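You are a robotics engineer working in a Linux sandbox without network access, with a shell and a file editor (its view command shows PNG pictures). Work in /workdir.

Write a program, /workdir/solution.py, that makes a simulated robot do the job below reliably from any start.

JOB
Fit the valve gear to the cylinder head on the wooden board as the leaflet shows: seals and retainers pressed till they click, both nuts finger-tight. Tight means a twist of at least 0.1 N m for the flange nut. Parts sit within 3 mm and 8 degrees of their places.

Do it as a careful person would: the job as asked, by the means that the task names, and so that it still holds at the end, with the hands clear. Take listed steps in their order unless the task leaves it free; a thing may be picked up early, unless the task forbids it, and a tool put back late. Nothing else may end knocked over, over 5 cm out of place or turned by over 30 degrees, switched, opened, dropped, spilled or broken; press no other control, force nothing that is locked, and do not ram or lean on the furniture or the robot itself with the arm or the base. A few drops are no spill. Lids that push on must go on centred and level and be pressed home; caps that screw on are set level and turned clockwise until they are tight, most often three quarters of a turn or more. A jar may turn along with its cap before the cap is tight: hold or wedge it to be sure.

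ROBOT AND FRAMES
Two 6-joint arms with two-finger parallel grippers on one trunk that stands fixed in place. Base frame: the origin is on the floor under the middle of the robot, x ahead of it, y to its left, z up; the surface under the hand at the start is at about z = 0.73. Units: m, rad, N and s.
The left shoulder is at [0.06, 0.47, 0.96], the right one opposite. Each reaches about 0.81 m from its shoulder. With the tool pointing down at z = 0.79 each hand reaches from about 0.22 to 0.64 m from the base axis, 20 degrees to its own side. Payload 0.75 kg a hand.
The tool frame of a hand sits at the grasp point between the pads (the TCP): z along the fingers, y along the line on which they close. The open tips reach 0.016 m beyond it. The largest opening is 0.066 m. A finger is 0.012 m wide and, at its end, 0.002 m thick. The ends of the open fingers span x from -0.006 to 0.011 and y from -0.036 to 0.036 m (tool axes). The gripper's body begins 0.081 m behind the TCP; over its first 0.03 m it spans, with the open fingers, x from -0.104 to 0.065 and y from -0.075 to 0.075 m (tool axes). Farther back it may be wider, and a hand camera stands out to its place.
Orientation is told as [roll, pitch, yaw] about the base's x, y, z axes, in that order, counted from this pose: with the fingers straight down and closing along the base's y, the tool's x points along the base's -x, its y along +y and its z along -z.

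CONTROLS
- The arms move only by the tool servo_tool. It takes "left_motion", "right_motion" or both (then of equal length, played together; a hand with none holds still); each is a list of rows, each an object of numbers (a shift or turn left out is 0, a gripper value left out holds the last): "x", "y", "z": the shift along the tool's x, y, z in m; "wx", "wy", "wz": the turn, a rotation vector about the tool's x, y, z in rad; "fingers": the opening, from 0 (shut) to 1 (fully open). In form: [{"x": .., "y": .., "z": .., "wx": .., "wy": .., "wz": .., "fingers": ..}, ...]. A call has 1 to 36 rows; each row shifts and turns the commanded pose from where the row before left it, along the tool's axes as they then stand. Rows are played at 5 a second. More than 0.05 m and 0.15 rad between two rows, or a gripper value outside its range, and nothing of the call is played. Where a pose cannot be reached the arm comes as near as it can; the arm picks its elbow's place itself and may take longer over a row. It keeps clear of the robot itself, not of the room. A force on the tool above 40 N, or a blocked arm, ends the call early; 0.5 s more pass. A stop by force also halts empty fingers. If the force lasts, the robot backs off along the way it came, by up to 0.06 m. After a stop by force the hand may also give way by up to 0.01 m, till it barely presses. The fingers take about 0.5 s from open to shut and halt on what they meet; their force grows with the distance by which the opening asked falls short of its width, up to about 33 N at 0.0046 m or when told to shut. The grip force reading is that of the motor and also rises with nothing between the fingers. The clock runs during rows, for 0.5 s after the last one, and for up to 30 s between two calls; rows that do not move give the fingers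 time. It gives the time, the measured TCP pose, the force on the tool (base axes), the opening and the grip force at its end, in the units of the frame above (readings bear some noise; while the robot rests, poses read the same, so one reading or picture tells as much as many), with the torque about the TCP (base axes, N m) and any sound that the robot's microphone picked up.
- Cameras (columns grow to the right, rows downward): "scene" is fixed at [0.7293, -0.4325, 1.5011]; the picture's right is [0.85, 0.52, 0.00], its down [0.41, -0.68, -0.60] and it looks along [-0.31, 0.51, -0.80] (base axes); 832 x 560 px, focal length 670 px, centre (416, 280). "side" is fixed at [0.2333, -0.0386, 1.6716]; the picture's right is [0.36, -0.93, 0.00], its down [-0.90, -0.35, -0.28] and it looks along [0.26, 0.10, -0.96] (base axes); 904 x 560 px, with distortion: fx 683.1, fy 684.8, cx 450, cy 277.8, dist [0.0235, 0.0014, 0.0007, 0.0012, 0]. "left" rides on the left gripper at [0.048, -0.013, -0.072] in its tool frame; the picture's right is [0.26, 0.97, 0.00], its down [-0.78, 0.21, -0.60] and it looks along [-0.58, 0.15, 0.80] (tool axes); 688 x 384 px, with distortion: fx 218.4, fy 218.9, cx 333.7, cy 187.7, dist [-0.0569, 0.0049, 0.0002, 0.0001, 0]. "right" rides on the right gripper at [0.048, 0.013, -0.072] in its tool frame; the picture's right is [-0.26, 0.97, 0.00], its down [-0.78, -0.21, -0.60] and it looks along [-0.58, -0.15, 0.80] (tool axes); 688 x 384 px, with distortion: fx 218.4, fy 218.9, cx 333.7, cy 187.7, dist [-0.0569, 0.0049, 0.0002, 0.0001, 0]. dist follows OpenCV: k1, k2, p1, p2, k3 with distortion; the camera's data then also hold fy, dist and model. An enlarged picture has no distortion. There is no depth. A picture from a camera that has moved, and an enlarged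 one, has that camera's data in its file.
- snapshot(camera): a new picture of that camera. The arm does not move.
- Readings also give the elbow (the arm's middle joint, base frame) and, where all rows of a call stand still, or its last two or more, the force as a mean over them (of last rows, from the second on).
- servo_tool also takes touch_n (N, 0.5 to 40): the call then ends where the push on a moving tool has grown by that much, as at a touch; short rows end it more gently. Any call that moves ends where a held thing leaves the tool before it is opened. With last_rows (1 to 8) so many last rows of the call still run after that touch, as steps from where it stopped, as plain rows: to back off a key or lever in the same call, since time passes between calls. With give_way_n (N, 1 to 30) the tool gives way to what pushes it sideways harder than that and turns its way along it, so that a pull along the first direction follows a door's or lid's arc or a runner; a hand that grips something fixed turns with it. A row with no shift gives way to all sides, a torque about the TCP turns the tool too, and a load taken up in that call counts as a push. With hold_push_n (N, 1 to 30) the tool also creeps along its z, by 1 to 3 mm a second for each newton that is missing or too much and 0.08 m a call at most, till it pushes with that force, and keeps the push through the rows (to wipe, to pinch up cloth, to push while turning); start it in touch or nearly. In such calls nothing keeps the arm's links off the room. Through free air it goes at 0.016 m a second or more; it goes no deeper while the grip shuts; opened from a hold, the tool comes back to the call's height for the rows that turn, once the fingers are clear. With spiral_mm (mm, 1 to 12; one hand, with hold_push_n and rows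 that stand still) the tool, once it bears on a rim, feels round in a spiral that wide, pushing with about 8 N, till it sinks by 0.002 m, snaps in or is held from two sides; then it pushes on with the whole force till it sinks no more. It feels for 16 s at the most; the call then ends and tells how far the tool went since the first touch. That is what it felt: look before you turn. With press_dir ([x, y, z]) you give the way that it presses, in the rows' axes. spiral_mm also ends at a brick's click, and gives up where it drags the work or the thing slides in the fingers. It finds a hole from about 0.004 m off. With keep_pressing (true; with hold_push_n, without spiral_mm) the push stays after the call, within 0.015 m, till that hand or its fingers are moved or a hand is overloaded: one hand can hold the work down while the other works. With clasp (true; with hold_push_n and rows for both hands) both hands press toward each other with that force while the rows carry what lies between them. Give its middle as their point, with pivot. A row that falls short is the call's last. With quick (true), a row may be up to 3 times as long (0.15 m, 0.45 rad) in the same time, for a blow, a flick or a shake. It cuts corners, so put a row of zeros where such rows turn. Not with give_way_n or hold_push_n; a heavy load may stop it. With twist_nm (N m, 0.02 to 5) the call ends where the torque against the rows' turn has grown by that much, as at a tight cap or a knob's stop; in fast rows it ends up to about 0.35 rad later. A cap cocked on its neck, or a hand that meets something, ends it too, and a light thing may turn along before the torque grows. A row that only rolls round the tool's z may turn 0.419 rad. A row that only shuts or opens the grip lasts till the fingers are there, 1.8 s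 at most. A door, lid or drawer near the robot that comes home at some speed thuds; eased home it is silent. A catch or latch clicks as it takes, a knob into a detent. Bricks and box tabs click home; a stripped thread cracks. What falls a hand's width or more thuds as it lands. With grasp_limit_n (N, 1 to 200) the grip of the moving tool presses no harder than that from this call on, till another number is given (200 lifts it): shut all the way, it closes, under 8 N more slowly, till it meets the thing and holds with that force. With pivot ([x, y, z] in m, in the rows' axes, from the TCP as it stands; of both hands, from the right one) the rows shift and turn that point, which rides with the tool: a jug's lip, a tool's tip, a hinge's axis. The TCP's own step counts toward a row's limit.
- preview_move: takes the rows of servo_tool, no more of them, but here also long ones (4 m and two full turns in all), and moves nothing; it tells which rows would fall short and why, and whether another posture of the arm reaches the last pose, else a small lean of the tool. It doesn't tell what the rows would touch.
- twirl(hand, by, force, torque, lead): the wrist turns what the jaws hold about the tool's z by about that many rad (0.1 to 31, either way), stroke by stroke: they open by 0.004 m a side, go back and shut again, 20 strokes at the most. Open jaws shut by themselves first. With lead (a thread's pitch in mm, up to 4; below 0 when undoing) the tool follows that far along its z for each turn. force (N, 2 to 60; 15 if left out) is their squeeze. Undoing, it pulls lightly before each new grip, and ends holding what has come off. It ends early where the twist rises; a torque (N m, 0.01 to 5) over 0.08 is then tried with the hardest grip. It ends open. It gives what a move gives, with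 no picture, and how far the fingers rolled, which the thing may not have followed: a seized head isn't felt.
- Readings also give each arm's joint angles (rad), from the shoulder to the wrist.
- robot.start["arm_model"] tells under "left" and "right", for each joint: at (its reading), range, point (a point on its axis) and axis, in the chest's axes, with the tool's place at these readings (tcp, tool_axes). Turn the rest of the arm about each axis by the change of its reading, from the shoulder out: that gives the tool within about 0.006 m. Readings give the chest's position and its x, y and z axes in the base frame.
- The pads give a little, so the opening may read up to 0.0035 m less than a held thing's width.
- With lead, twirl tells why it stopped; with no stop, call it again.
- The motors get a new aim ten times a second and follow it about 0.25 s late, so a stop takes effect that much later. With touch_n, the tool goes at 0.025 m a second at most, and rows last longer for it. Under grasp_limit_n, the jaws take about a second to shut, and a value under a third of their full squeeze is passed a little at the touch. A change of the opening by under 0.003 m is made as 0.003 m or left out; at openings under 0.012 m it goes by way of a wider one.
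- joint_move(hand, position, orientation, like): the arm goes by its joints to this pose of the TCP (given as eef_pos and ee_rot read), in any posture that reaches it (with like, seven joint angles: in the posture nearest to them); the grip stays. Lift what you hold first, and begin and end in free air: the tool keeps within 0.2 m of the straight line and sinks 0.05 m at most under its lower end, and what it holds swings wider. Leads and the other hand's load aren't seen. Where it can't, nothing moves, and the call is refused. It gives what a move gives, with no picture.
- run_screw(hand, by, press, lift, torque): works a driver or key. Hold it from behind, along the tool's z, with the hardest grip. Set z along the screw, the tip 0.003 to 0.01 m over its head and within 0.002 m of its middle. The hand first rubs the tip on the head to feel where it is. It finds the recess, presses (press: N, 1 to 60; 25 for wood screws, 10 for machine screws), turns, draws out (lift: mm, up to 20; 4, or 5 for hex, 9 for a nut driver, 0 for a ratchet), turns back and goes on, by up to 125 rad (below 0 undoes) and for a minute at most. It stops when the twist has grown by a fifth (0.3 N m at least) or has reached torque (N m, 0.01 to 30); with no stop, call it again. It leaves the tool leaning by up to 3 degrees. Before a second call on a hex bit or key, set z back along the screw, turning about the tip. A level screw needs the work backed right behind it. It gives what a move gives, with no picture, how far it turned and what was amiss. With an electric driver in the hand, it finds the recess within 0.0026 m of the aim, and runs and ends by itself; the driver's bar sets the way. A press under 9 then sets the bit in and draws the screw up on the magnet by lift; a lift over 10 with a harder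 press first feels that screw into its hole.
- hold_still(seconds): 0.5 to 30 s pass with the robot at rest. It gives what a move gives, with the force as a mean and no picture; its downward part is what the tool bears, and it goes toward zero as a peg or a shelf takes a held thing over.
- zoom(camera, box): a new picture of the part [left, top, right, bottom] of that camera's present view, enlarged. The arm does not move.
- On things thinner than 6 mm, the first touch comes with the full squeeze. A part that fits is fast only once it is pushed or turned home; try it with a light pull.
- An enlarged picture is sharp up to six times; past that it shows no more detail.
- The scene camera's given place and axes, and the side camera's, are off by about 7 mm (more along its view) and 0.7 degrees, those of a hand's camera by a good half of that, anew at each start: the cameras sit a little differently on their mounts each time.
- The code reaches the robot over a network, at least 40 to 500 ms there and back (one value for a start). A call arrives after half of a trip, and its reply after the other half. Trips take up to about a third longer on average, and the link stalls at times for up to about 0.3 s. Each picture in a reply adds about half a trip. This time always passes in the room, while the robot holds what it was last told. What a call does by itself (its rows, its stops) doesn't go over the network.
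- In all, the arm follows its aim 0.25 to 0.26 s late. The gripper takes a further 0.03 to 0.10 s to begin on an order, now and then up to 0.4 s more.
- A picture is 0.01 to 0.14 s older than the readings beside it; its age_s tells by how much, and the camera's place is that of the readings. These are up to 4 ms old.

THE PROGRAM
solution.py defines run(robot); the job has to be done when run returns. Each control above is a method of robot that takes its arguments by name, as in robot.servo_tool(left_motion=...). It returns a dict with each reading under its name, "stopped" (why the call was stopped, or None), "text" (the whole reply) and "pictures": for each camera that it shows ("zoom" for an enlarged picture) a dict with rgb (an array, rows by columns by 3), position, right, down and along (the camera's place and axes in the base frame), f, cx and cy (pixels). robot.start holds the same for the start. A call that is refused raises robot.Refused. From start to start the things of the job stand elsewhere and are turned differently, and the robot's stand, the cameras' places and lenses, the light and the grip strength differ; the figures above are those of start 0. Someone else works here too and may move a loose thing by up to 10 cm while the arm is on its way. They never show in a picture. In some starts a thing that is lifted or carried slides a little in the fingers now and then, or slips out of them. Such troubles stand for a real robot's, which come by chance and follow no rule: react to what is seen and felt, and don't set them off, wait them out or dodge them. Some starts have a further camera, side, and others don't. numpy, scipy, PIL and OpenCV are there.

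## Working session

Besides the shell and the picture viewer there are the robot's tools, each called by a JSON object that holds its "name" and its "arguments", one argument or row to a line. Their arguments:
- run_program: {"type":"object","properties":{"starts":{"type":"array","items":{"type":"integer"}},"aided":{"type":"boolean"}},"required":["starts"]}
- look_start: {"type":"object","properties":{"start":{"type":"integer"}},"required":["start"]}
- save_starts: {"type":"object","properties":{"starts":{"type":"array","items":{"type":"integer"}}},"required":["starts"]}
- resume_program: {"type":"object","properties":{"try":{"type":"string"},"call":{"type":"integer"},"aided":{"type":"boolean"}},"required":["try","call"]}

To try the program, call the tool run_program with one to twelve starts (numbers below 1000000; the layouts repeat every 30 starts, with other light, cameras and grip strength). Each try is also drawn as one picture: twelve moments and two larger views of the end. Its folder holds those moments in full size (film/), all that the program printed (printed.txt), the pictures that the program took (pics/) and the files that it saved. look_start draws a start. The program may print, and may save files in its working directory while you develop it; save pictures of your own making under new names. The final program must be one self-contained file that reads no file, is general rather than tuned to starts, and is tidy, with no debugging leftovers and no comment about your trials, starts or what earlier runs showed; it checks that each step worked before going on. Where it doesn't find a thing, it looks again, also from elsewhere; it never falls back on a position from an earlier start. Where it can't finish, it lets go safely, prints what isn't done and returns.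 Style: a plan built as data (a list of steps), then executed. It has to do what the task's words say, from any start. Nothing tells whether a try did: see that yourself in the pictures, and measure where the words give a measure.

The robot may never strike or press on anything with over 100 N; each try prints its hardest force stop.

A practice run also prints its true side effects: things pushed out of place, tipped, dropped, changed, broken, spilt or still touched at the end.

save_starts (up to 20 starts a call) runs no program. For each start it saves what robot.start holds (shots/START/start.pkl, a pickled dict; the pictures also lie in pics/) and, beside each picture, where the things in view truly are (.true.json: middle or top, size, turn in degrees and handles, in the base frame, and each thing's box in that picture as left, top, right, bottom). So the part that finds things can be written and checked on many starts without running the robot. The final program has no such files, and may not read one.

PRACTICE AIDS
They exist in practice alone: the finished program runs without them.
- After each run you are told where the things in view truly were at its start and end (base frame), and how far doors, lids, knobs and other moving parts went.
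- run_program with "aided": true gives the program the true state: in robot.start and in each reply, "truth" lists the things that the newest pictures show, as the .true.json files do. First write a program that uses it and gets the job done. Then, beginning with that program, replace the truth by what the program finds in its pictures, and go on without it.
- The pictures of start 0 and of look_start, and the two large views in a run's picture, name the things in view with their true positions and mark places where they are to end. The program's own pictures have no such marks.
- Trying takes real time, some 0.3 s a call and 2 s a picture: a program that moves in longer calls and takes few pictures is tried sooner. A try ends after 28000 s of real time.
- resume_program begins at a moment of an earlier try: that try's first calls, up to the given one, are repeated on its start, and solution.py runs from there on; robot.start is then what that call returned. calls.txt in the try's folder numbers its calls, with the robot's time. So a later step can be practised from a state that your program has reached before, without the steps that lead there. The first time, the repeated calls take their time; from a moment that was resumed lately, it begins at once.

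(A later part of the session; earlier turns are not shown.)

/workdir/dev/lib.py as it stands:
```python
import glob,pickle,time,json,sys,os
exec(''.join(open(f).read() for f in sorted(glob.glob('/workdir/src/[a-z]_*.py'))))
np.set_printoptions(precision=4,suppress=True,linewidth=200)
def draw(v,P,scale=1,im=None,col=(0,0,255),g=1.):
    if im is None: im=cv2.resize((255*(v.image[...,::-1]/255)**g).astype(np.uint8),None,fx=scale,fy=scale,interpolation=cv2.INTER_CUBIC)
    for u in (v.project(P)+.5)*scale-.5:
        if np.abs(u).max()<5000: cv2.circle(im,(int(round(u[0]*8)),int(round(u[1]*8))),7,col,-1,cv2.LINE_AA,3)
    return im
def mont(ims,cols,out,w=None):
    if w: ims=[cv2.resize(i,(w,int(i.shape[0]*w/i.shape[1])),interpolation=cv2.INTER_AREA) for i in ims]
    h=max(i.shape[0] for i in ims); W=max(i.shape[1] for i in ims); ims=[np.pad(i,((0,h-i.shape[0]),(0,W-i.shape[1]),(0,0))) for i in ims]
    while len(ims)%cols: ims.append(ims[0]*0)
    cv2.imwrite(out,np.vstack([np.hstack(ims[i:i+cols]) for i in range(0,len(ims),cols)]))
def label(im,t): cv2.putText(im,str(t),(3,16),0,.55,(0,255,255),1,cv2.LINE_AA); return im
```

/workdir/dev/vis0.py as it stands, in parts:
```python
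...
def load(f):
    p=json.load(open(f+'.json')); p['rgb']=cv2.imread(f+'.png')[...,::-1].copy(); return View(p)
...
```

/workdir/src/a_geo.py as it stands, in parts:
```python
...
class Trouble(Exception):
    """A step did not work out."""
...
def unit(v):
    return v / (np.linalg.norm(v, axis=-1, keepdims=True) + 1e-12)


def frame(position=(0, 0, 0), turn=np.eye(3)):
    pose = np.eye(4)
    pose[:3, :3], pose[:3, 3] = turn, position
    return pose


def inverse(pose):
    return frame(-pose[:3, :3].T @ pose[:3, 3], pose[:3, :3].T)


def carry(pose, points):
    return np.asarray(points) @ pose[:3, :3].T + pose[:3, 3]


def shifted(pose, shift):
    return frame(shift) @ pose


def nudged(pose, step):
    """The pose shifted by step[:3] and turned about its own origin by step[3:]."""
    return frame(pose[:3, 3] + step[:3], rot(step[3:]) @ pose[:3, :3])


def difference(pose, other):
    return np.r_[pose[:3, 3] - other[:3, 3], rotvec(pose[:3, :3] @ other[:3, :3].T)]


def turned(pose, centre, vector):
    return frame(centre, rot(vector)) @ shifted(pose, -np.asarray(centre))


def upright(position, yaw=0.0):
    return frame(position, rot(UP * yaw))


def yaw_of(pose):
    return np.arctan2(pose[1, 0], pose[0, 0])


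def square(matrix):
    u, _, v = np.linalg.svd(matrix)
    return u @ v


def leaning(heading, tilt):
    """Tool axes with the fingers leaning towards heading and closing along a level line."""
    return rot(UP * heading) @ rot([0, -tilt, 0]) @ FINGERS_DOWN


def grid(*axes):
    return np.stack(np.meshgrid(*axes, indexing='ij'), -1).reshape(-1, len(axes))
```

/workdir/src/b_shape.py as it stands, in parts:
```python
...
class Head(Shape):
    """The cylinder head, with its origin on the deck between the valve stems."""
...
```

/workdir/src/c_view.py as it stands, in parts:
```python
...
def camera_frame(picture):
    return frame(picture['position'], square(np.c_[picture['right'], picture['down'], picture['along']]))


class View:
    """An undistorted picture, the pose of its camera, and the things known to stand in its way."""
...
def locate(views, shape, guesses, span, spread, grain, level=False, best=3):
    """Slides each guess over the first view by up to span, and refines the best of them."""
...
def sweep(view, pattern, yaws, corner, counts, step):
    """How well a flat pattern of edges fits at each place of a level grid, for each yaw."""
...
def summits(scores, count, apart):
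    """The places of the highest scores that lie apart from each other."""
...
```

```bash
cd /workdir/src; cat > d_arm.py <<'E'
# ---------------------------------------------------------------- arms

class Arm:
    """One arm: its kinematics, the errors of its readings, and moves that allow for its friction."""
    JOINTS = [0, 1, 3, 4, 5, 6]
    SAG = np.array([0, -8, 0, 0, 0, 0]) * 1e-3
    FRICTION = np.array([2.3, 19, 5.5, 2.5, 2.5, 2.5]) * 1e-3
    DOUBT = np.array([0.05] * 6 + [0.004] * 3 + [0.007] * 3 + [0.02] * 4)

    def __init__(self, robot, name):
        self.robot, self.name = robot, name
        start, model = robot.start, robot.start['arm_model'][name]
        chest = frame(start['chest position'], square(np.transpose(start['chest axes'])))
        self.home, self.limits = np.array(model['at'])[self.JOINTS], np.array(model['range'])[self.JOINTS]
        self.pivots = carry(chest, np.array(model['point'])[self.JOINTS])
        self.axes = unit(np.array(model['axis'])[self.JOINTS]) @ chest[:3, :3].T
        self.rest = chest @ frame(model['tcp'], square(np.transpose(model['tool_axes'])))
        self.shoulder = self.pivots[1]
        self.mount = inverse(self.rest) @ camera_frame(start['pictures'][name])
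        self.errors, self.grip = np.zeros(len(self.DOUBT)), np.eye(4)
        self.read(start)
        self.aim, self.way, self.command = self.q, np.zeros(6), self.chain(self.q)[0]

    def chain(self, q):
        """The tool's pose as the robot reads it at these joint angles, and its Jacobian."""
        turn, shift, axes, pivots = np.eye(3), np.zeros(3), [], []
        for axis, pivot, angle in zip(self.axes, self.pivots, q - self.home):
            axes.append(turn @ axis)
            pivots.append(turn @ pivot + shift)
            turn = turn @ rot(axis * angle)
            shift = pivots[-1] - turn @ pivot
        pose = frame(shift, turn) @ self.rest
        return pose, np.c_[np.cross(axes, pose[:3, 3] - pivots), axes].T

    def bent(self, q, errors):
        """The true joint angles: the readings with their offsets and what the weight bends."""
        levers = self.chain(q)[1][2, 1:5] / [0.5, 0.4, 0.2, 0.2]
        return q + errors[:6] + np.r_[0, errors[12:] * levers, 0]

    def camera(self, q, errors=None):
        errors = self.errors if errors is None else errors
        return self.chain(self.bent(q, errors))[0] @ nudged(self.mount, errors[6:12])

    def tool(self, q=None):
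        """Where the grasp point truly is."""
        return self.chain(self.bent(self.q if q is None else q, self.errors))[0] @ self.grip

    def solve(self, pose, q):
        for _ in range(40):
            now, jacobian = self.chain(q)
            gap = difference(pose, now)
            if np.abs(gap).max() < 1e-5:
                return q
            step = np.linalg.solve(jacobian.T @ jacobian + 1e-6 * np.eye(6), jacobian.T @ gap)
            q = np.clip(q + step * min(1, 0.4 / np.abs(step).max()), *self.limits.T)
        return None

    def joints_for(self, pose, seed=None):
        """The readings at which the tool truly has this pose; None if it is out of easy reach."""
        true = self.solve(pose @ inverse(self.grip), self.bent(self.aim if seed is None else seed, self.errors))
        if true is None:
            return None
        q = true
        for _ in range(3):
            q = q + true - self.bent(q, self.errors)
        inside = (q > self.limits[:, 0] + 0.06) & (q < self.limits[:, 1] - 0.06)
        return q if inside.all() else None

    def heading_to(self, point):
        return np.arctan2(point[1] - self.shoulder[1], point[0] - self.shoulder[0])

    def read(self, reply):
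        def field(key):
            return np.array(reply[f'{self.name}_{key}'])

        q = field('joint angles')[self.JOINTS]
        pose, jacobian = self.chain(q)
        told = frame(field('eef_pos'), Rotation.from_euler('xyz', field('ee_rot')).as_matrix() @ FINGERS_DOWN)
        weights = np.array([10, 10, 10, 1, 1, 1])
        self.q = q + np.linalg.lstsq(np.vstack([weights[:, None] * jacobian, 1.4 * np.eye(6)]),
                                     np.r_[weights * difference(told, pose), np.zeros(6)], rcond=None)[0]
        self.width, self.reply = float(field('grip_width')), reply

    def line(self, pose, step=0.02, seed=None):
        """Joint angles along the straight line to a pose."""
        q = self.aim if seed is None else seed
        start = self.tool(q)
        gap = difference(pose, start)
        count = int(np.ceil(max(np.linalg.norm(gap[:3]) / step, np.linalg.norm(gap[3:]) / 0.1, 0.1) - 0.01))
        path = []
        for share in np.arange(1, count + 1) / count:
            q = self.joints_for(nudged(start, gap * share), q)
            if q is None:
                raise Trouble(f'out of the {self.name} arm\'s reach')
            path.append(q)
        return path

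    def swing(self, q):
        """Joint angles along the straight line in joint space."""
        far = np.linalg.norm(self.tool(q)[:3, 3] - self.tool(self.aim)[:3, 3])
        count = int(max(far / 0.025, np.abs(q - self.aim).max() / 0.1)) + 2
        return [self.aim + (q - self.aim) * (0.5 - 0.5 * np.cos(np.pi * (k + 1) / count)) for k in range(count)]

    def rows_to(self, command):
        gap = difference(command, self.command)
        count = int(max(np.linalg.norm(gap[:3]) / 0.049, np.linalg.norm(gap[3:]) / 0.145)) + 1
        rows = []
        for _ in range(count):
            step = gap.reshape(2, 3) / count @ self.command[:3, :3]
            rows.append(dict(zip(('x', 'y', 'z', 'wx', 'wy', 'wz'), step.ravel().tolist())))
            self.command = nudged(self.command, gap / count)
        return rows

    def rows(self, path):
        """Rows along a path; each joint is led by the slack that its friction takes up."""
        rows = []
        for q in path:
            self.way = np.clip(self.way + (q - self.aim) / 0.002, -1, 1)
            self.aim = q
            rows += self.rows_to(self.chain(q + self.SAG + self.FRICTION * self.way)[0])
        return rows

    def play(self, rows, **options):
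        """Plays rows; tells whether they all ran."""
        for first in range(0, len(rows), 36):
            self.read(self.robot.servo_tool(**{f'{self.name}_motion': rows[first:first + 36]}, **options))
            if self.reply['stopped']:
                self.aim, self.way, self.command = self.q, np.zeros(6), self.chain(self.q)[0]
                return False
        return True

    def learn(self, gains):
        """Corrects the idea of the commanded pose by where the arm has come to rest."""
        implied = self.chain(self.q + self.SAG + self.FRICTION * self.way)[0]
        self.command = nudged(self.command, np.array(gains) * difference(implied, self.command))

    def move(self, path, fingers=None):
        """A move through free air."""
        rows = self.rows(path) + [{'x': 0.0}]
        if fingers is not None:
            rows[0]['fingers'] = fingers
        if not self.play(rows):
            raise Trouble(f'the {self.name} arm was stopped: {self.reply["stopped"]}')
        self.learn([0.7] * 3 + [0.3] * 3)

    def look(self, point, radius):
        """An enlarged picture from the hand's camera of what lies within radius of a point."""
        picture = zoom(self.robot, self.name, self.camera(self.q), point, radius)
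        q = self.solve(camera_frame(picture) @ inverse(self.mount), self.q)
        self.q = self.q if q is None else q
        return View(picture, self.camera(self.q))


def zoom(robot, camera, pose, point, radius):
    lens = robot.start['pictures'][camera]
    height, width = lens['rgb'].shape[:2]
    local = carry(inverse(pose), point)
    ray = local[:2] / max(local[2], 0.01)
    k1, k2 = lens.get('dist', (0, 0))[:2]
    squared = min(ray @ ray, 4.0)
    centre = np.array([lens['cx'], lens['cy']]) + lens['f'] * ray * (1 + k1 * squared + k2 * squared ** 2)
    half = np.clip(lens['f'] * radius / max(local[2], 0.01) * np.sqrt(1 + squared), height / 12, height / 2)
    half = np.array([half * width / height, half])
    centre = np.clip(centre, half, [width, height] - half)
    box = np.rint(np.r_[centre - half, centre + half]).astype(int).tolist()
    return robot.zoom(camera=camera, box=box)['pictures']['zoom']


E
cat > f_cell.py <<'E'
# ---------------------------------------------------------------- finding things

class Bench:
    """The robot and what it knows of the things before it."""

    def __init__(self, robot):
        self.robot = robot
        self.arms = [Arm(robot, name) for name in ('left', 'right')]
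        self.fixed = [name for name in ('scene', 'side') if name in robot.start['pictures']]
        self.head, self.head_pose, self.sightings = Head(), None, []

    def park(self, arm):
        heading = -np.sign(arm.shoulder[1]) * 25 * DEG
        place = arm.shoulder + [0.27 * np.cos(heading), 0.27 * np.sin(heading), 0.04]
        arm.move(arm.swing(arm.joints_for(frame(place, leaning(heading, 10 * DEG)))))

    def fixed_view(self, name, point, radius):
        picture = zoom(self.robot, name, camera_frame(self.robot.start['pictures'][name]), point, radius)
        return View(picture, camera_frame(picture))

    def head_guesses(self, pose, eye, wide):
        middle = carry(pose, self.head.middle)
        sight = unit(middle - eye)
        side = unit(np.cross(UP, sight))
        steps = (-1, 0, 1) if wide else (0,)
        return [shifted(turned(pose, middle, 0.07 * (a * sight + b * side + c * np.cross(sight, side))), d * 0.011 * sight)
                for a, b, c, d in grid(steps, steps, steps, (-1, 0, 1))]

    def find_head(self):
        """Searches the table for the rim of the head, and checks each likely place from close by."""
        corner, counts, step = np.array([0.25, -0.45, TABLE + 0.012 + Head.HEIGHT * MM]), (340, 600), 0.0015
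        middle, yaws = corner + [0.28, 0.45, 0], np.arange(0, 360, 8) * DEG
        lookers = [lambda p, r, name=name: self.fixed_view(name, p, r) for name in self.fixed]
        for look in lookers + [arm.look for arm in self.arms]:
            scores = sweep(look(middle, 1.0), self.head.flat, yaws, corner, counts, step)
            for i, j in summits(scores.max(0), 4, 20):
                guess = upright(corner + [i * step, j * step, 0], yaws[scores[:, i, j].argmax()])
                view = look(carry(guess, self.head.middle), 0.085)
                guesses = [nudged(guess, np.r_[0, 0, 0, UP * a * DEG]) for a in (-4, 0, 4)]
                score, pose = locate([view], self.head, guesses, 0.012, [0.015] * 3 + [0.05] * 3, 0.0012)
                if score > 0.33:
                    self.head_pose = upright(pose[:3, 3], yaw_of(pose))
                    return
        raise Trouble('the cylinder head was not found')

    def adjust(self):
        """Fits both arms' errors and the head's pose to all the sightings of the head."""
        size, rough = len(Arm.DOUBT), np.r_[self.rough_head[:2, 3], TABLE + 0.068, yaw_of(self.rough_head)]
        doubt = np.r_[Arm.DOUBT, Arm.DOUBT, 0.03, 0.03, 0.01, 0.1]
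        middle = frame(self.head.middle)

        def misfits(x):
            x = x * doubt
            head = upright(rough[:3] + x[-4:-1], rough[3] + x[-1]) @ middle
            rows = [difference(self.arms[k].camera(q, x[k * size:(k + 1) * size]) @ seen @ middle, head)
                    for k, q, seen in self.sightings]
            return np.array(rows) / ([0.00015] * 3 + [0.0012] * 3)

        x = np.r_[self.arms[0].errors, self.arms[1].errors, self.head_pose[:3, 3] - rough[:3], 0] / doubt
        x = least_squares(lambda x: np.r_[misfits(x).ravel(), x], x, method='lm', xtol=1e-4, ftol=1e-4).x
        for k, arm in enumerate(self.arms):
            arm.errors = (x * doubt)[k * size:(k + 1) * size]
        self.head_pose = upright(rough[:3] + (x * doubt)[-4:-1], rough[3] + x[-1] * doubt[-1])
        return np.abs(misfits(x)).max(1)

    def calibrate(self):
        """Each hand looks at the head from several sides, which shows the errors of its readings."""
        self.rough_head = self.head_pose
        stations = ((0, 15, 0, 150), (0, 32, 0, 115), (-30, 40, 0, 120), (30, 40, 0, 120), (15, 25, 25, 130),
                    (-15, 25, -25, 130), (-35, 50, 0, 150), (25, 50, 0, 150), (0, 8, 0, 180))
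        for k, arm in enumerate(self.arms):
            for swivel, tilt, roll, distance in stations:
                middle = carry(self.head_pose, self.head.middle)
                heading = arm.heading_to(middle)
                axes = leaning(heading + swivel * DEG, tilt * DEG) @ rot(UP * roll * DEG)
                back = -axes[:, 2] * distance * MM
                for extra in (0, 0.02, 0.04, 0.06, 0.08):
                    q = arm.joints_for(frame(middle + back - extra * rot(UP * heading)[:, 0], axes))
                    if q is not None and q[2] > 0.6 and q[4] > 0.15:
                        break
                else:
                    continue
                arm.move(arm.swing(q), fingers=1.0)
                view = arm.look(middle, 0.075)
                few = sum(entry[0] == k for entry in self.sightings) < 3
                score, pose = locate([view], self.head, self.head_guesses(self.head_pose, view.eye, few),
                                     0.035 if few else 0.012, [0.015] * 3 + [0.06] * 3, 0.0012, best=5)
                print('cal', arm.name, extra, q.round(2), round(score, 2), (difference(pose, self.head_pose) * 1e3).round(1))
                if score > 0.4:
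                    self.sightings.append((k, arm.q, inverse(view.pose) @ pose))
                    self.adjust()
            self.park(arm)
        print(self.adjust().round(1), self.head_pose[:3, 3], yaw_of(self.head_pose))


E
cat > ../dev/hook.py <<'E'
import pickle, time
np.set_printoptions(precision=4, suppress=True, linewidth=200)
LOG=[]
def keep(tag,view,**kw):
    LOG.append(dict(tag=tag,pic=dict(rgb=view.image.astype(np.uint8),f=view.f,cx=view.centre[0]+.5,cy=view.centre[1]+.5),pose=view.pose,**kw))
def dump(**kw): pickle.dump(dict(LOG=LOG,**kw),open('log.pkl','wb'))
E
cat > ../dev/e8.py <<'E'
def run(robot):
    B=Bench(robot); L,R=B.arms
    try:
        for a in B.arms: B.park(a)
        t=time.process_time(); B.find_head(); print(B.head_pose[:3,3],yaw_of(B.head_pose),time.process_time()-t); B.calibrate(); print(time.process_time()-t)
        def go(a,T,f=None):
            q=a.joints_for(T)
            if q is None or q[4]<.1: print('unreach',T[:3,3]); return False
            a.move(a.swing(q),f); return True
        for a,sg in((L,1),(R,-1)):
            parts=dict(seat=(.479,.112,.752,.017),seal=(.479,.16,.748,.01),nut=(.479,.205,.748,.012),inner=(.536,.112,.759,.022),outer=(.536,.165,.759,.024),retainer=(.597,.108,.748,.017))
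            if sg<0: parts['carrier']=(.595,.183,.751,.04)
            for P,t in(((.48,.015+sg*.17,.90),5),((.47,.015+sg*.2,.87),15)):
                go(a,frame(P,leaning(-sg*.5,t*DEG))); keep('over',a.look(np.array([.53,.015+sg*.16,.75]),.11),h=a.name,q=a.q,w=a.width)
            for name,(x,y,z,r) in parts.items():
                P=np.array([x,.015+sg*y,z]); h=a.heading_to(P)
                for da,t,d in((0,22,.075),(sg*35,38,.085),(-sg*25,35,.085)):
                    A=leaning(h+da*DEG,t*DEG)
                    if name in('seat','inner','retainer') and da*sg<0: d=.095
                    if go(a,frame(P-A[:,2]*d+[0,0,.005],A)): keep(name,a.look(P,r),h=a.name,q=a.q,P=P,w=a.width)
            go(a,frame([.42,.015+sg*.22,.87],leaning(-sg*.4,.3)))
            for f in(1,.7,.45,.25,.05):
                a.play([{'fingers':f}]+[{'x':0.}]*3)
                for r,z in((.06,-.02),(.028,.005)): keep('finger',a.look(carry(a.tool(),[0,0,z]),r),h=a.name,q=a.q,w=a.width,tool=a.tool())
            a.move(a.line(shifted(a.tool(),[0,0,.08])),1.); B.park(a)
        P=np.array([.42,.05,.90])
        go(R,frame([.37,-.09,.93],leaning(.9,.55)),1.)
        for az,t,roll in((-50,20,0),(-50,20,45),(-50,20,90),(-50,20,135),(-50,20,-45),(-50,20,-90),(-50,20,-135)):
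            if go(L,frame(P+[0,.04,0],leaning(az*DEG,t*DEG)@rot(UP*roll*DEG)),.45):
                for r,z in((.13,-.06),(.06,-.025)): keep('hand',R.look(carry(L.tool(),[0,0,z]),r),tool=L.tool(),w=L.width)
                for c in B.fixed: keep('handfix',B.fixed_view(c,carry(L.tool(),[0,0,-.05]),.1),tool=L.tool(),w=L.width)
    finally:
        dump(head=B.head_pose,errors=[a.errors for a in B.arms],start=robot.start,sight=B.sightings)
E
cat > ../dev/mk.sh <<'E'
#!/bin/bash
cd /workdir; cat src/[a-y]_*.py dev/hook.py dev/$1.py > solution.py; python3 -m pyflakes solution.py 2>/dev/null; python3 -c "import ast;ast.parse(open('solution.py').read())"
E
chmod +x ../dev/mk.sh; ../dev/mk.sh e8
```

```text
(no output)
```

{"name": "run_program", "arguments": {
  "starts": [12,5]
}}

```text
start 12: the program ran to its end; ended at 332 s after 174 calls; force stops 0; side effects: none; picture: runs/012_start12/film.png
truly, at the start (base frame, m): spring seat middle [0.479, 0.127, 0.752], turned -90.0 degrees; inner valve spring middle [0.536, 0.127, 0.759], turned -90.0 degrees; outer valve spring middle [0.536, 0.18, 0.759], turned -90.0 degrees; spring seat middle [0.479, -0.097, 0.752], turned -90.0 degrees; inner valve spring middle [0.536, -0.097, 0.759], turned -90.0 degrees; outer valve spring middle [0.536, -0.15, 0.759], turned -90.0 degrees; rocker carrier middle [0.595, -0.168, 0.751], turned -90.0 degrees; stem seal middle [0.479, 0.175, 0.748], turned -90.0 degrees; spring retainer middle [0.597, 0.123, 0.748], turned -90.0 degrees; flange nut middle [0.479, 0.22, 0.748], turned -90.0 degrees; stem seal middle [0.479, -0.145, 0.748], turned -90.0 degrees; spring retainer middle [0.597, -0.093, 0.748], turned -90.0 degrees; flange nut middle [0.479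, -0.19, 0.748], turned -90.0 degrees; lapped cylinder head middle [0.54, 0.016, 0.806], turned -90.0 degrees; parts board middle [0.539, 0.015, 0.742], turned -90.0 degrees; float bowl middle [0.482, -0.27, 0.752], turned -90.0 degrees
truly, at the end (base frame, m): spring seat middle [0.479, 0.127, 0.752], turned -90.0 degrees; inner valve spring middle [0.536, 0.127, 0.759], turned -90.0 degrees; outer valve spring middle [0.536, 0.18, 0.759], turned -90.0 degrees; spring seat middle [0.479, -0.097, 0.752], turned -90.0 degrees; inner valve spring middle [0.536, -0.097, 0.759], turned -90.0 degrees; outer valve spring middle [0.536, -0.15, 0.759], turned -90.0 degrees; rocker carrier middle [0.595, -0.168, 0.751], turned -90.0 degrees; stem seal middle [0.479, 0.175, 0.748], turned -90.0 degrees; spring retainer middle [0.597, 0.123, 0.748], turned -90.0 degrees; flange nut middle [0.479, 0.22, 0.748], turned -90.0 degrees; stem seal middle [0.479, -0.145, 0.748], turned -90.0 degrees; spring retainer middle [0.597, -0.093, 0.748], turned -90.0 degrees; flange nut middle [0.479, -0.19, 0.748], turned -90.0 degrees; lapped cylinder head middle [0.54, 0.016, 0.806], turned -90.0 degrees; parts board middle [0.539, 0.015, 0.742], turned -90.0 degrees; float bowl middle [0.482, -0.27, 0.752], turned -90.0 degrees
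[0.5416 0.0156 0.7943] -0.0023845931898068963 1.2992759290000002
cal left 0.02 [ 0.76  0.78  0.71 -0.    1.39 -0.  ] 0.65 [ -3.5   1.1  11.6  19.6 -18.3  25.4]
cal left 0 [ 0.77  0.54  1.33 -0.03  0.71 -0.  ] 0.66 [ -4.2   0.1  -0.8  -8.4   5.6 -11.1]
cal left 0 [ 0.57  0.56  1.38  0.63  0.76 -1.08] 0.68 [ 1.8  3.5 -0.1 -3.6 -2.2 -1.3]
cal left 0 [ 0.98  0.59  1.35 -0.71  0.76  1.16] 0.64 [-0.2  0.2 -0.   0.4  0.5 -1.4]
cal left 0 [ 0.84  0.66  1.03 -0.2   1.04 -0.02] 0.65 [-0.1 -0.4  0.2  0.7  1.4  0. ]
cal left 0 [0.71 0.66 1.04 0.12 1.03 0.09] 0.66 [ 0.   0.2 -0.3 -0.2  0.3  0.5]
cal left 0 [ 0.44  0.53  1.53  1.    0.8  -1.57] 0.67 [-0.4 -0.1 -0.1  0.6  1.  -0.4]
cal left 0.08 [ 0.77  0.67  0.76 -0.04  1.57  0.03] 0.66 [-0.1  0.1 -0.3  0.8  0.4  0.6]
cal right 0.04 [ 0.79  0.76  0.73 -0.    1.39 -0.  ] 0.68 [ -1.7   3.9   0.8 -15.3   2.8   8.9]
cal right 0 [ 0.8   0.64  1.18 -0.01  0.78  0.01] 0.67 [-0.2 -1.8 -0.2 -3.1 -2.6 -3.1]
cal right 0 [ 0.99  0.65  1.23 -0.64  0.81  1.06] 0.66 [-0.8  1.2 -0.6  0.6 -0.8 -0.7]
cal right 0 [ 0.59  0.66  1.22  0.62  0.82 -1.06] 0.69 [-0.3 -0.6 -0.6 -3.1 -1.4  1.3]
cal right 0 [0.73 0.77 0.85 0.14 1.13 0.07] 0.7 [ 0.2  0.2  0.4  1.1  0.7 -0.6]
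cal right 0 [ 0.86  0.77  0.84 -0.16  1.13 -0.07] 0.7 [-0.3 -0.3 -0.4 -1.   0.3 -0.5]
cal right 0 [ 1.11  0.6   1.41 -1.01  0.83  1.53] 0.66 [-0.1 -0.1 -0.1 -0.1 -1.7  1.1]
cal right 0 [ 0.54  0.5   1.59  1.06  0.6  -1.47] 0.68 [-0.  -0.3 -0.  -1.5 -2.4 -0.9]
[0.6 0.7 1.4 0.7 1.2 1.  0.4 0.8 0.5 0.5 0.9 1.4 1.4 1.3 1.5 1.2] [0.5405 0.0156 0.7995] 0.0026960966571458497
11.844058987
unreach [0.4547 0.2173 0.8226]
unreach [0.4516 0.2603 0.8226]
unreach [ 0.4567 -0.1884  0.8226]
unreach [ 0.4537 -0.2317  0.8226]
unreach [0.42 0.09 0.9 ]
unreach [0.42 0.09 0.9 ]
unreach [0.42 0.09 0.9 ]

start 5: the program ran to its end; ended at 386 s after 171 calls; force stops 0; side effects: none; picture: runs/012_start5/film.png
truly, at the start (base frame, m): spring seat middle [0.479, 0.127, 0.752], turned -90.0 degrees; inner valve spring middle [0.536, 0.127, 0.759], turned -90.0 degrees; outer valve spring middle [0.536, 0.18, 0.759], turned -90.0 degrees; spring seat middle [0.479, -0.097, 0.752], turned -90.0 degrees; inner valve spring middle [0.536, -0.097, 0.759], turned -90.0 degrees; outer valve spring middle [0.536, -0.15, 0.759], turned -90.0 degrees; rocker carrier middle [0.595, -0.168, 0.751], turned -90.0 degrees; stem seal middle [0.479, 0.175, 0.748], turned -90.0 degrees; spring retainer middle [0.597, 0.123, 0.748], turned -90.0 degrees; flange nut middle [0.479, 0.22, 0.748], turned -90.0 degrees; stem seal middle [0.479, -0.145, 0.748], turned -90.0 degrees; spring retainer middle [0.597, -0.093, 0.748], turned -90.0 degrees; flange nut middle [0.479, -0.19, 0.748], turned -90.0 degrees; lapped cylinder head middle [0.54, 0.016, 0.806], turned -90.0 degrees; float bowl middle [0.482, -0.27, 0.752], turned -90.0 degrees; parts board middle [0.539, 0.015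, 0.742], turned -90.0 degrees
truly, at the end (base frame, m): spring seat middle [0.479, 0.127, 0.752], turned -90.0 degrees; inner valve spring middle [0.536, 0.127, 0.759], turned -90.0 degrees; outer valve spring middle [0.536, 0.18, 0.759], turned -90.0 degrees; spring seat middle [0.479, -0.097, 0.752], turned -90.0 degrees; inner valve spring middle [0.536, -0.097, 0.759], turned -90.0 degrees; outer valve spring middle [0.536, -0.15, 0.759], turned -90.0 degrees; rocker carrier middle [0.595, -0.168, 0.751], turned -90.0 degrees; stem seal middle [0.479, 0.175, 0.748], turned -90.0 degrees; spring retainer middle [0.597, 0.123, 0.748], turned -90.0 degrees; flange nut middle [0.479, 0.22, 0.748], turned -90.0 degrees; stem seal middle [0.479, -0.145, 0.748], turned -90.0 degrees; spring retainer middle [0.597, -0.093, 0.748], turned -90.0 degrees; flange nut middle [0.479, -0.19, 0.748], turned -90.0 degrees; lapped cylinder head middle [0.54, 0.016, 0.806], turned -90.0 degrees; parts board middle [0.539, 0.015, 0.742], turned -90.0 degrees; float bowl middle [0.482, -0.27, 0.752], turned -90.0 degrees
[0.5348 0.0146 0.7957] -0.005861534334548334 1.1067420099999998
cal left 0.02 [ 0.76  0.75  0.75 -0.    1.38 -0.  ] 0.63 [ 0.6  0.9 -3.5 -6.7 24.7 38.4]
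cal left 0 [0.75 0.56 1.33 0.02 0.7  0.01] 0.63 [ 0.6 -3.1  0.2 -5.5  1.4 -9. ]
cal left 0 [ 0.55  0.6   1.35  0.68  0.77 -1.1 ] 0.66 [ 1.7  0.7 -0.6  5.5 -4.8  6.2]
cal left 0 [ 0.97  0.59  1.35 -0.67  0.77  1.16] 0.62 [ 0.3 -0.7  0.1 -3.9 -0.6 -4.6]
cal left 0 [ 0.83  0.66  1.04 -0.15  1.03 -0.02] 0.63 [-0.2  0.1 -0.1  0.7  1.6  0.2]
cal left 0 [0.69 0.66 1.04 0.17 1.03 0.08] 0.65 [0.2 0.3 0.1 2.3 0.4 1.6]
cal left 0 [ 0.42  0.53  1.53  1.06  0.8  -1.58] 0.65 [ 0.4  0.  -0.5  1.9 -1.4  2.4]
cal left 0.08 [0.76 0.66 0.78 0.01 1.56 0.03] 0.63 [-0.1 -0.1  0.4 -0.   0.8  0.2]
cal right 0.04 [ 0.79  0.76  0.72  0.    1.39 -0.  ] 0.66 [ 10.1  13.3   7.9  25.2 -42.5 -32.9]
cal right 0 [ 0.81  0.63  1.21 -0.02  0.7   0.04] 0.65 [-1.4 -1.6 -0.2 -2.6 -3.3  2.6]
cal right 0 [ 1.    0.64  1.26 -0.67  0.74  1.12] 0.67 [-0.6 -1.5  0.8 -0.8 -6.1 -5.1]
cal right 0 [ 0.6   0.65  1.26  0.63  0.75 -1.05] 0.68 [-0.4  2.3 -1.3 -0.9 -0.2  2.1]
cal right 0 [0.74 0.74 0.89 0.13 1.06 0.11] 0.68 [ 0.2 -0.3 -0.4  0.2  2.7 -0.4]
cal right 0 [ 0.88  0.74  0.9  -0.18  1.05 -0.02] 0.67 [ 0.3 -0.1  0.3 -0.5  0.5 -0.6]
cal right 0 [ 1.14  0.59  1.43 -1.04  0.77  1.6 ] 0.65 [ 0.6 -0.   0.1 -0.5  0.7  0.5]
[1.1 1.3 1.3 1.7 1.1 1.  1.4 1.3 2.  2.8 1.7 2.6 1.6 1.1 1.6] [0.5356 0.0115 0.7996] -0.007561928628146882
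11.173407678
unreach [0.4547 0.2173 0.8226]
unreach [0.4516 0.2603 0.8226]
unreach [ 0.4567 -0.1884  0.8226]
unreach [ 0.4537 -0.2317  0.8226]
unreach [0.42 0.09 0.9 ]
unreach [0.42 0.09 0.9 ]
unreach [0.42 0.09 0.9 ]
```

```bash
cd /workdir/dev; cat > t15.py <<'E'
from lib import *
D=pickle.load(open(f'/workdir/runs/{sys.argv[1]}/log.pkl','rb')); tags=sys.argv[2].split(','); 
ims=[]
for i,l in enumerate(D['LOG']):
    if l['tag'] in tags:
        im=(255*(l['pic']['rgb'][...,::-1]/255.)**.7).astype(np.uint8)
        if len(sys.argv)>5: w=im.shape[1]; c=int(sys.argv[5]); im=im[:,w//2-c//2:w//2+c//2].copy()
        ims.append(label(im,f"{i} {l['tag']} {l.get('h','')}"))
mont(ims,int(sys.argv[3]),'/workdir/v/a.png',int(sys.argv[4]))
E
python3 t15.py 012_start12 seat,seal,nut,retainer 5 400 400
```

```text
(no output)
```

View /workdir/v/a.png

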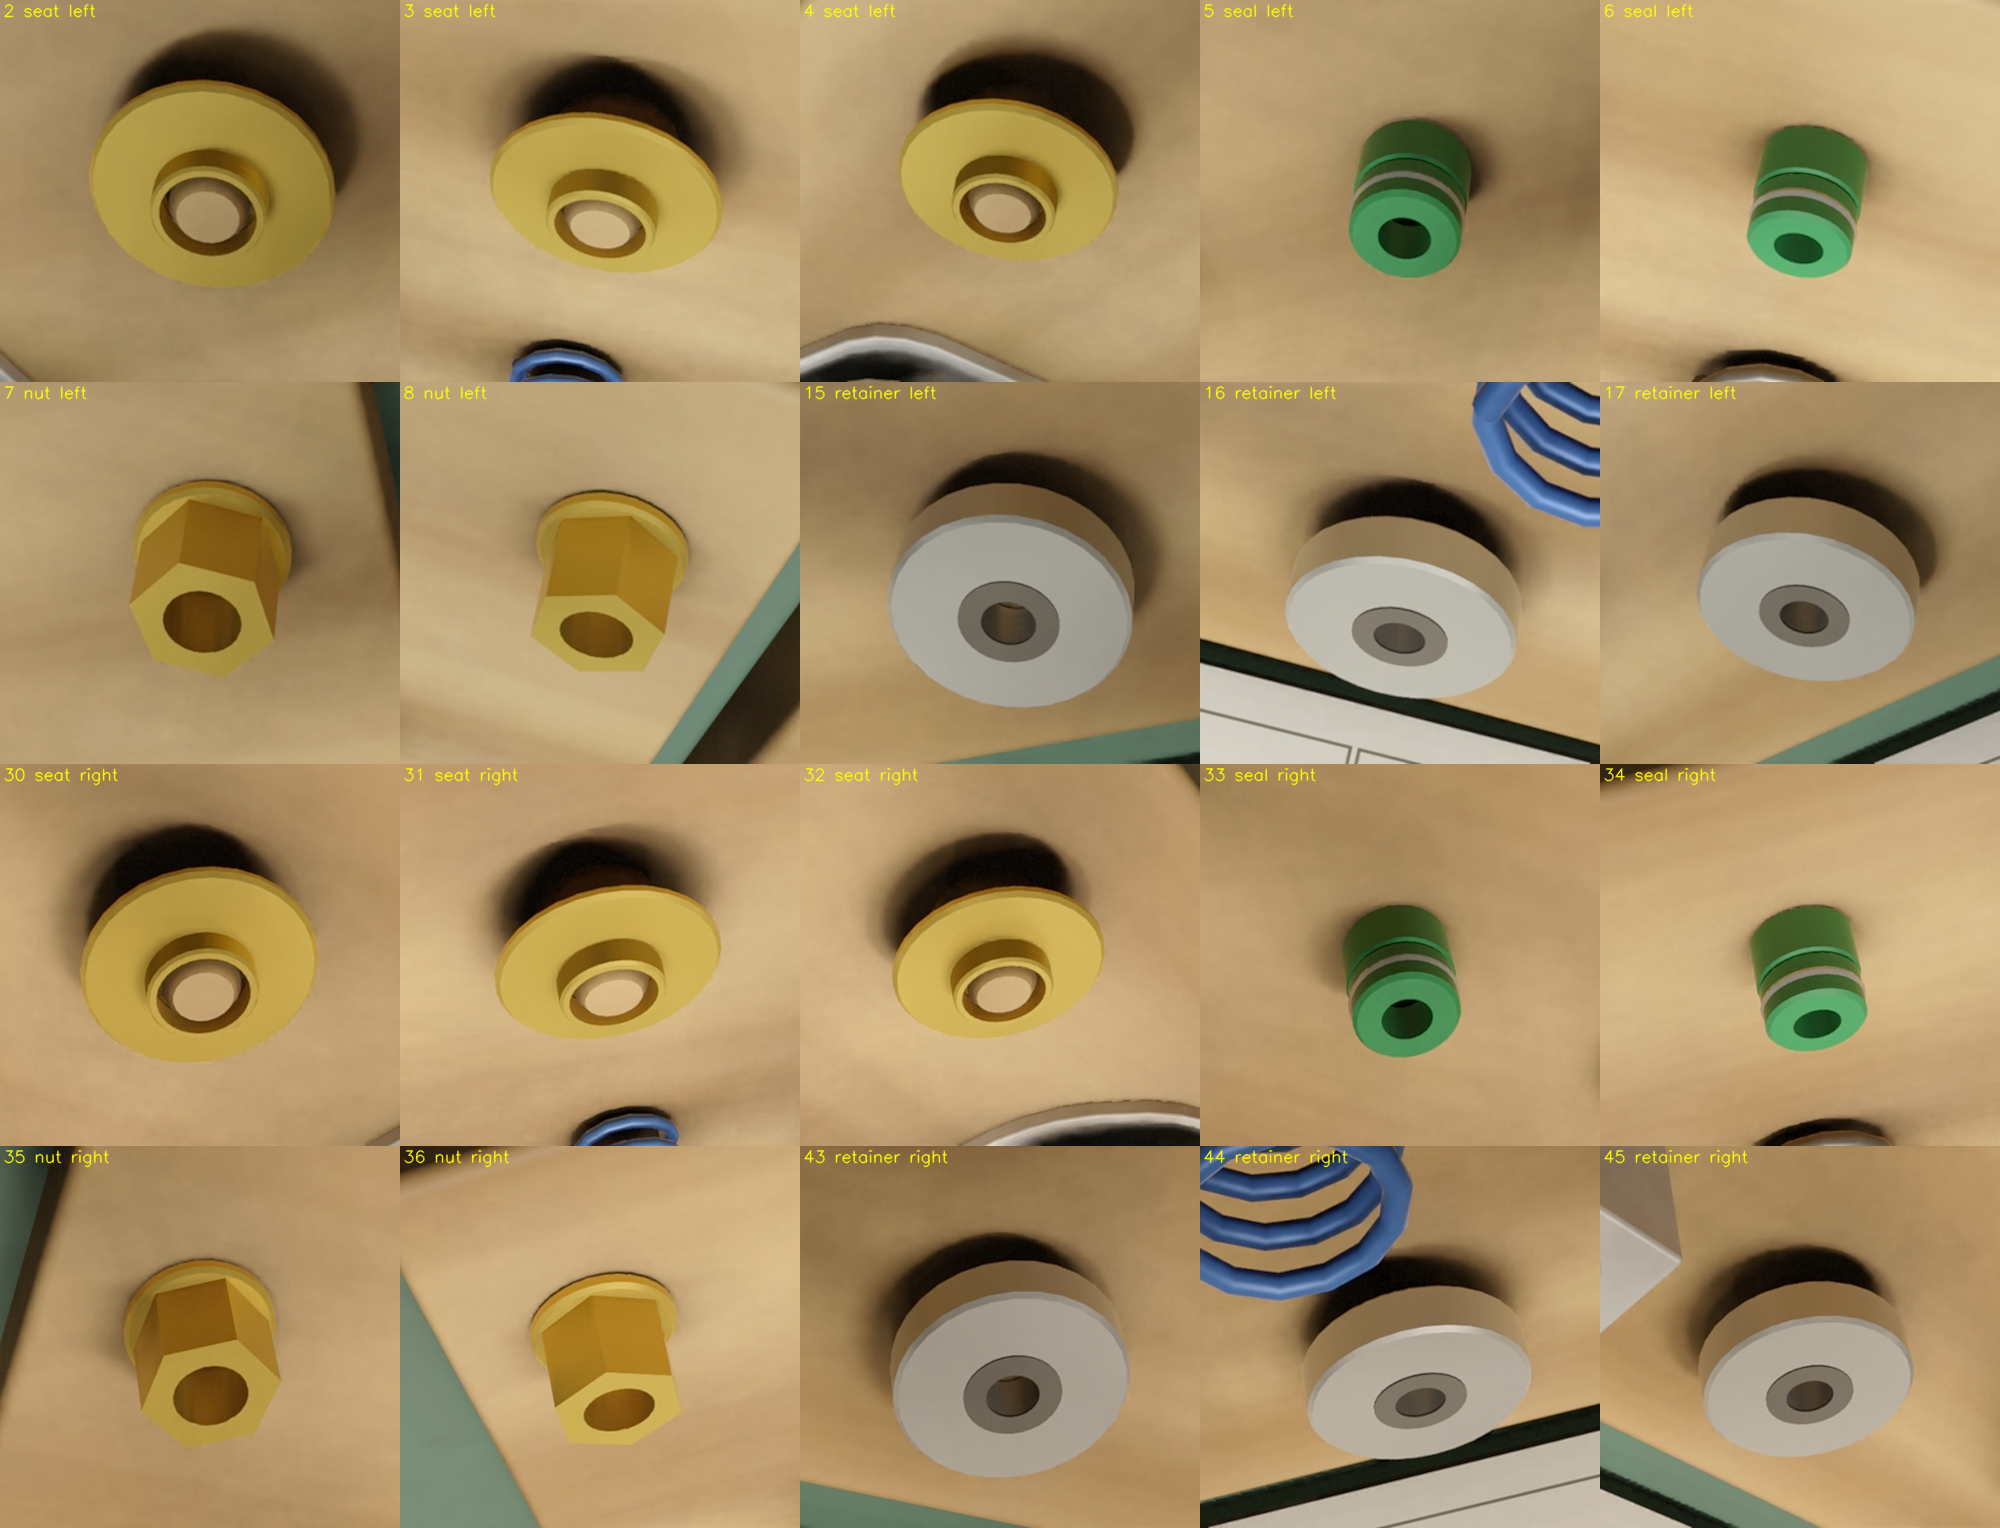

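```bash
cd /workdir/dev; python3 t15.py 012_start12 inner,outer,carrier 4 500 500; cp ../v/a.png ../v/b.png; python3 t15.py 012_start12 hand 3 660
```

```text
(no output)
```

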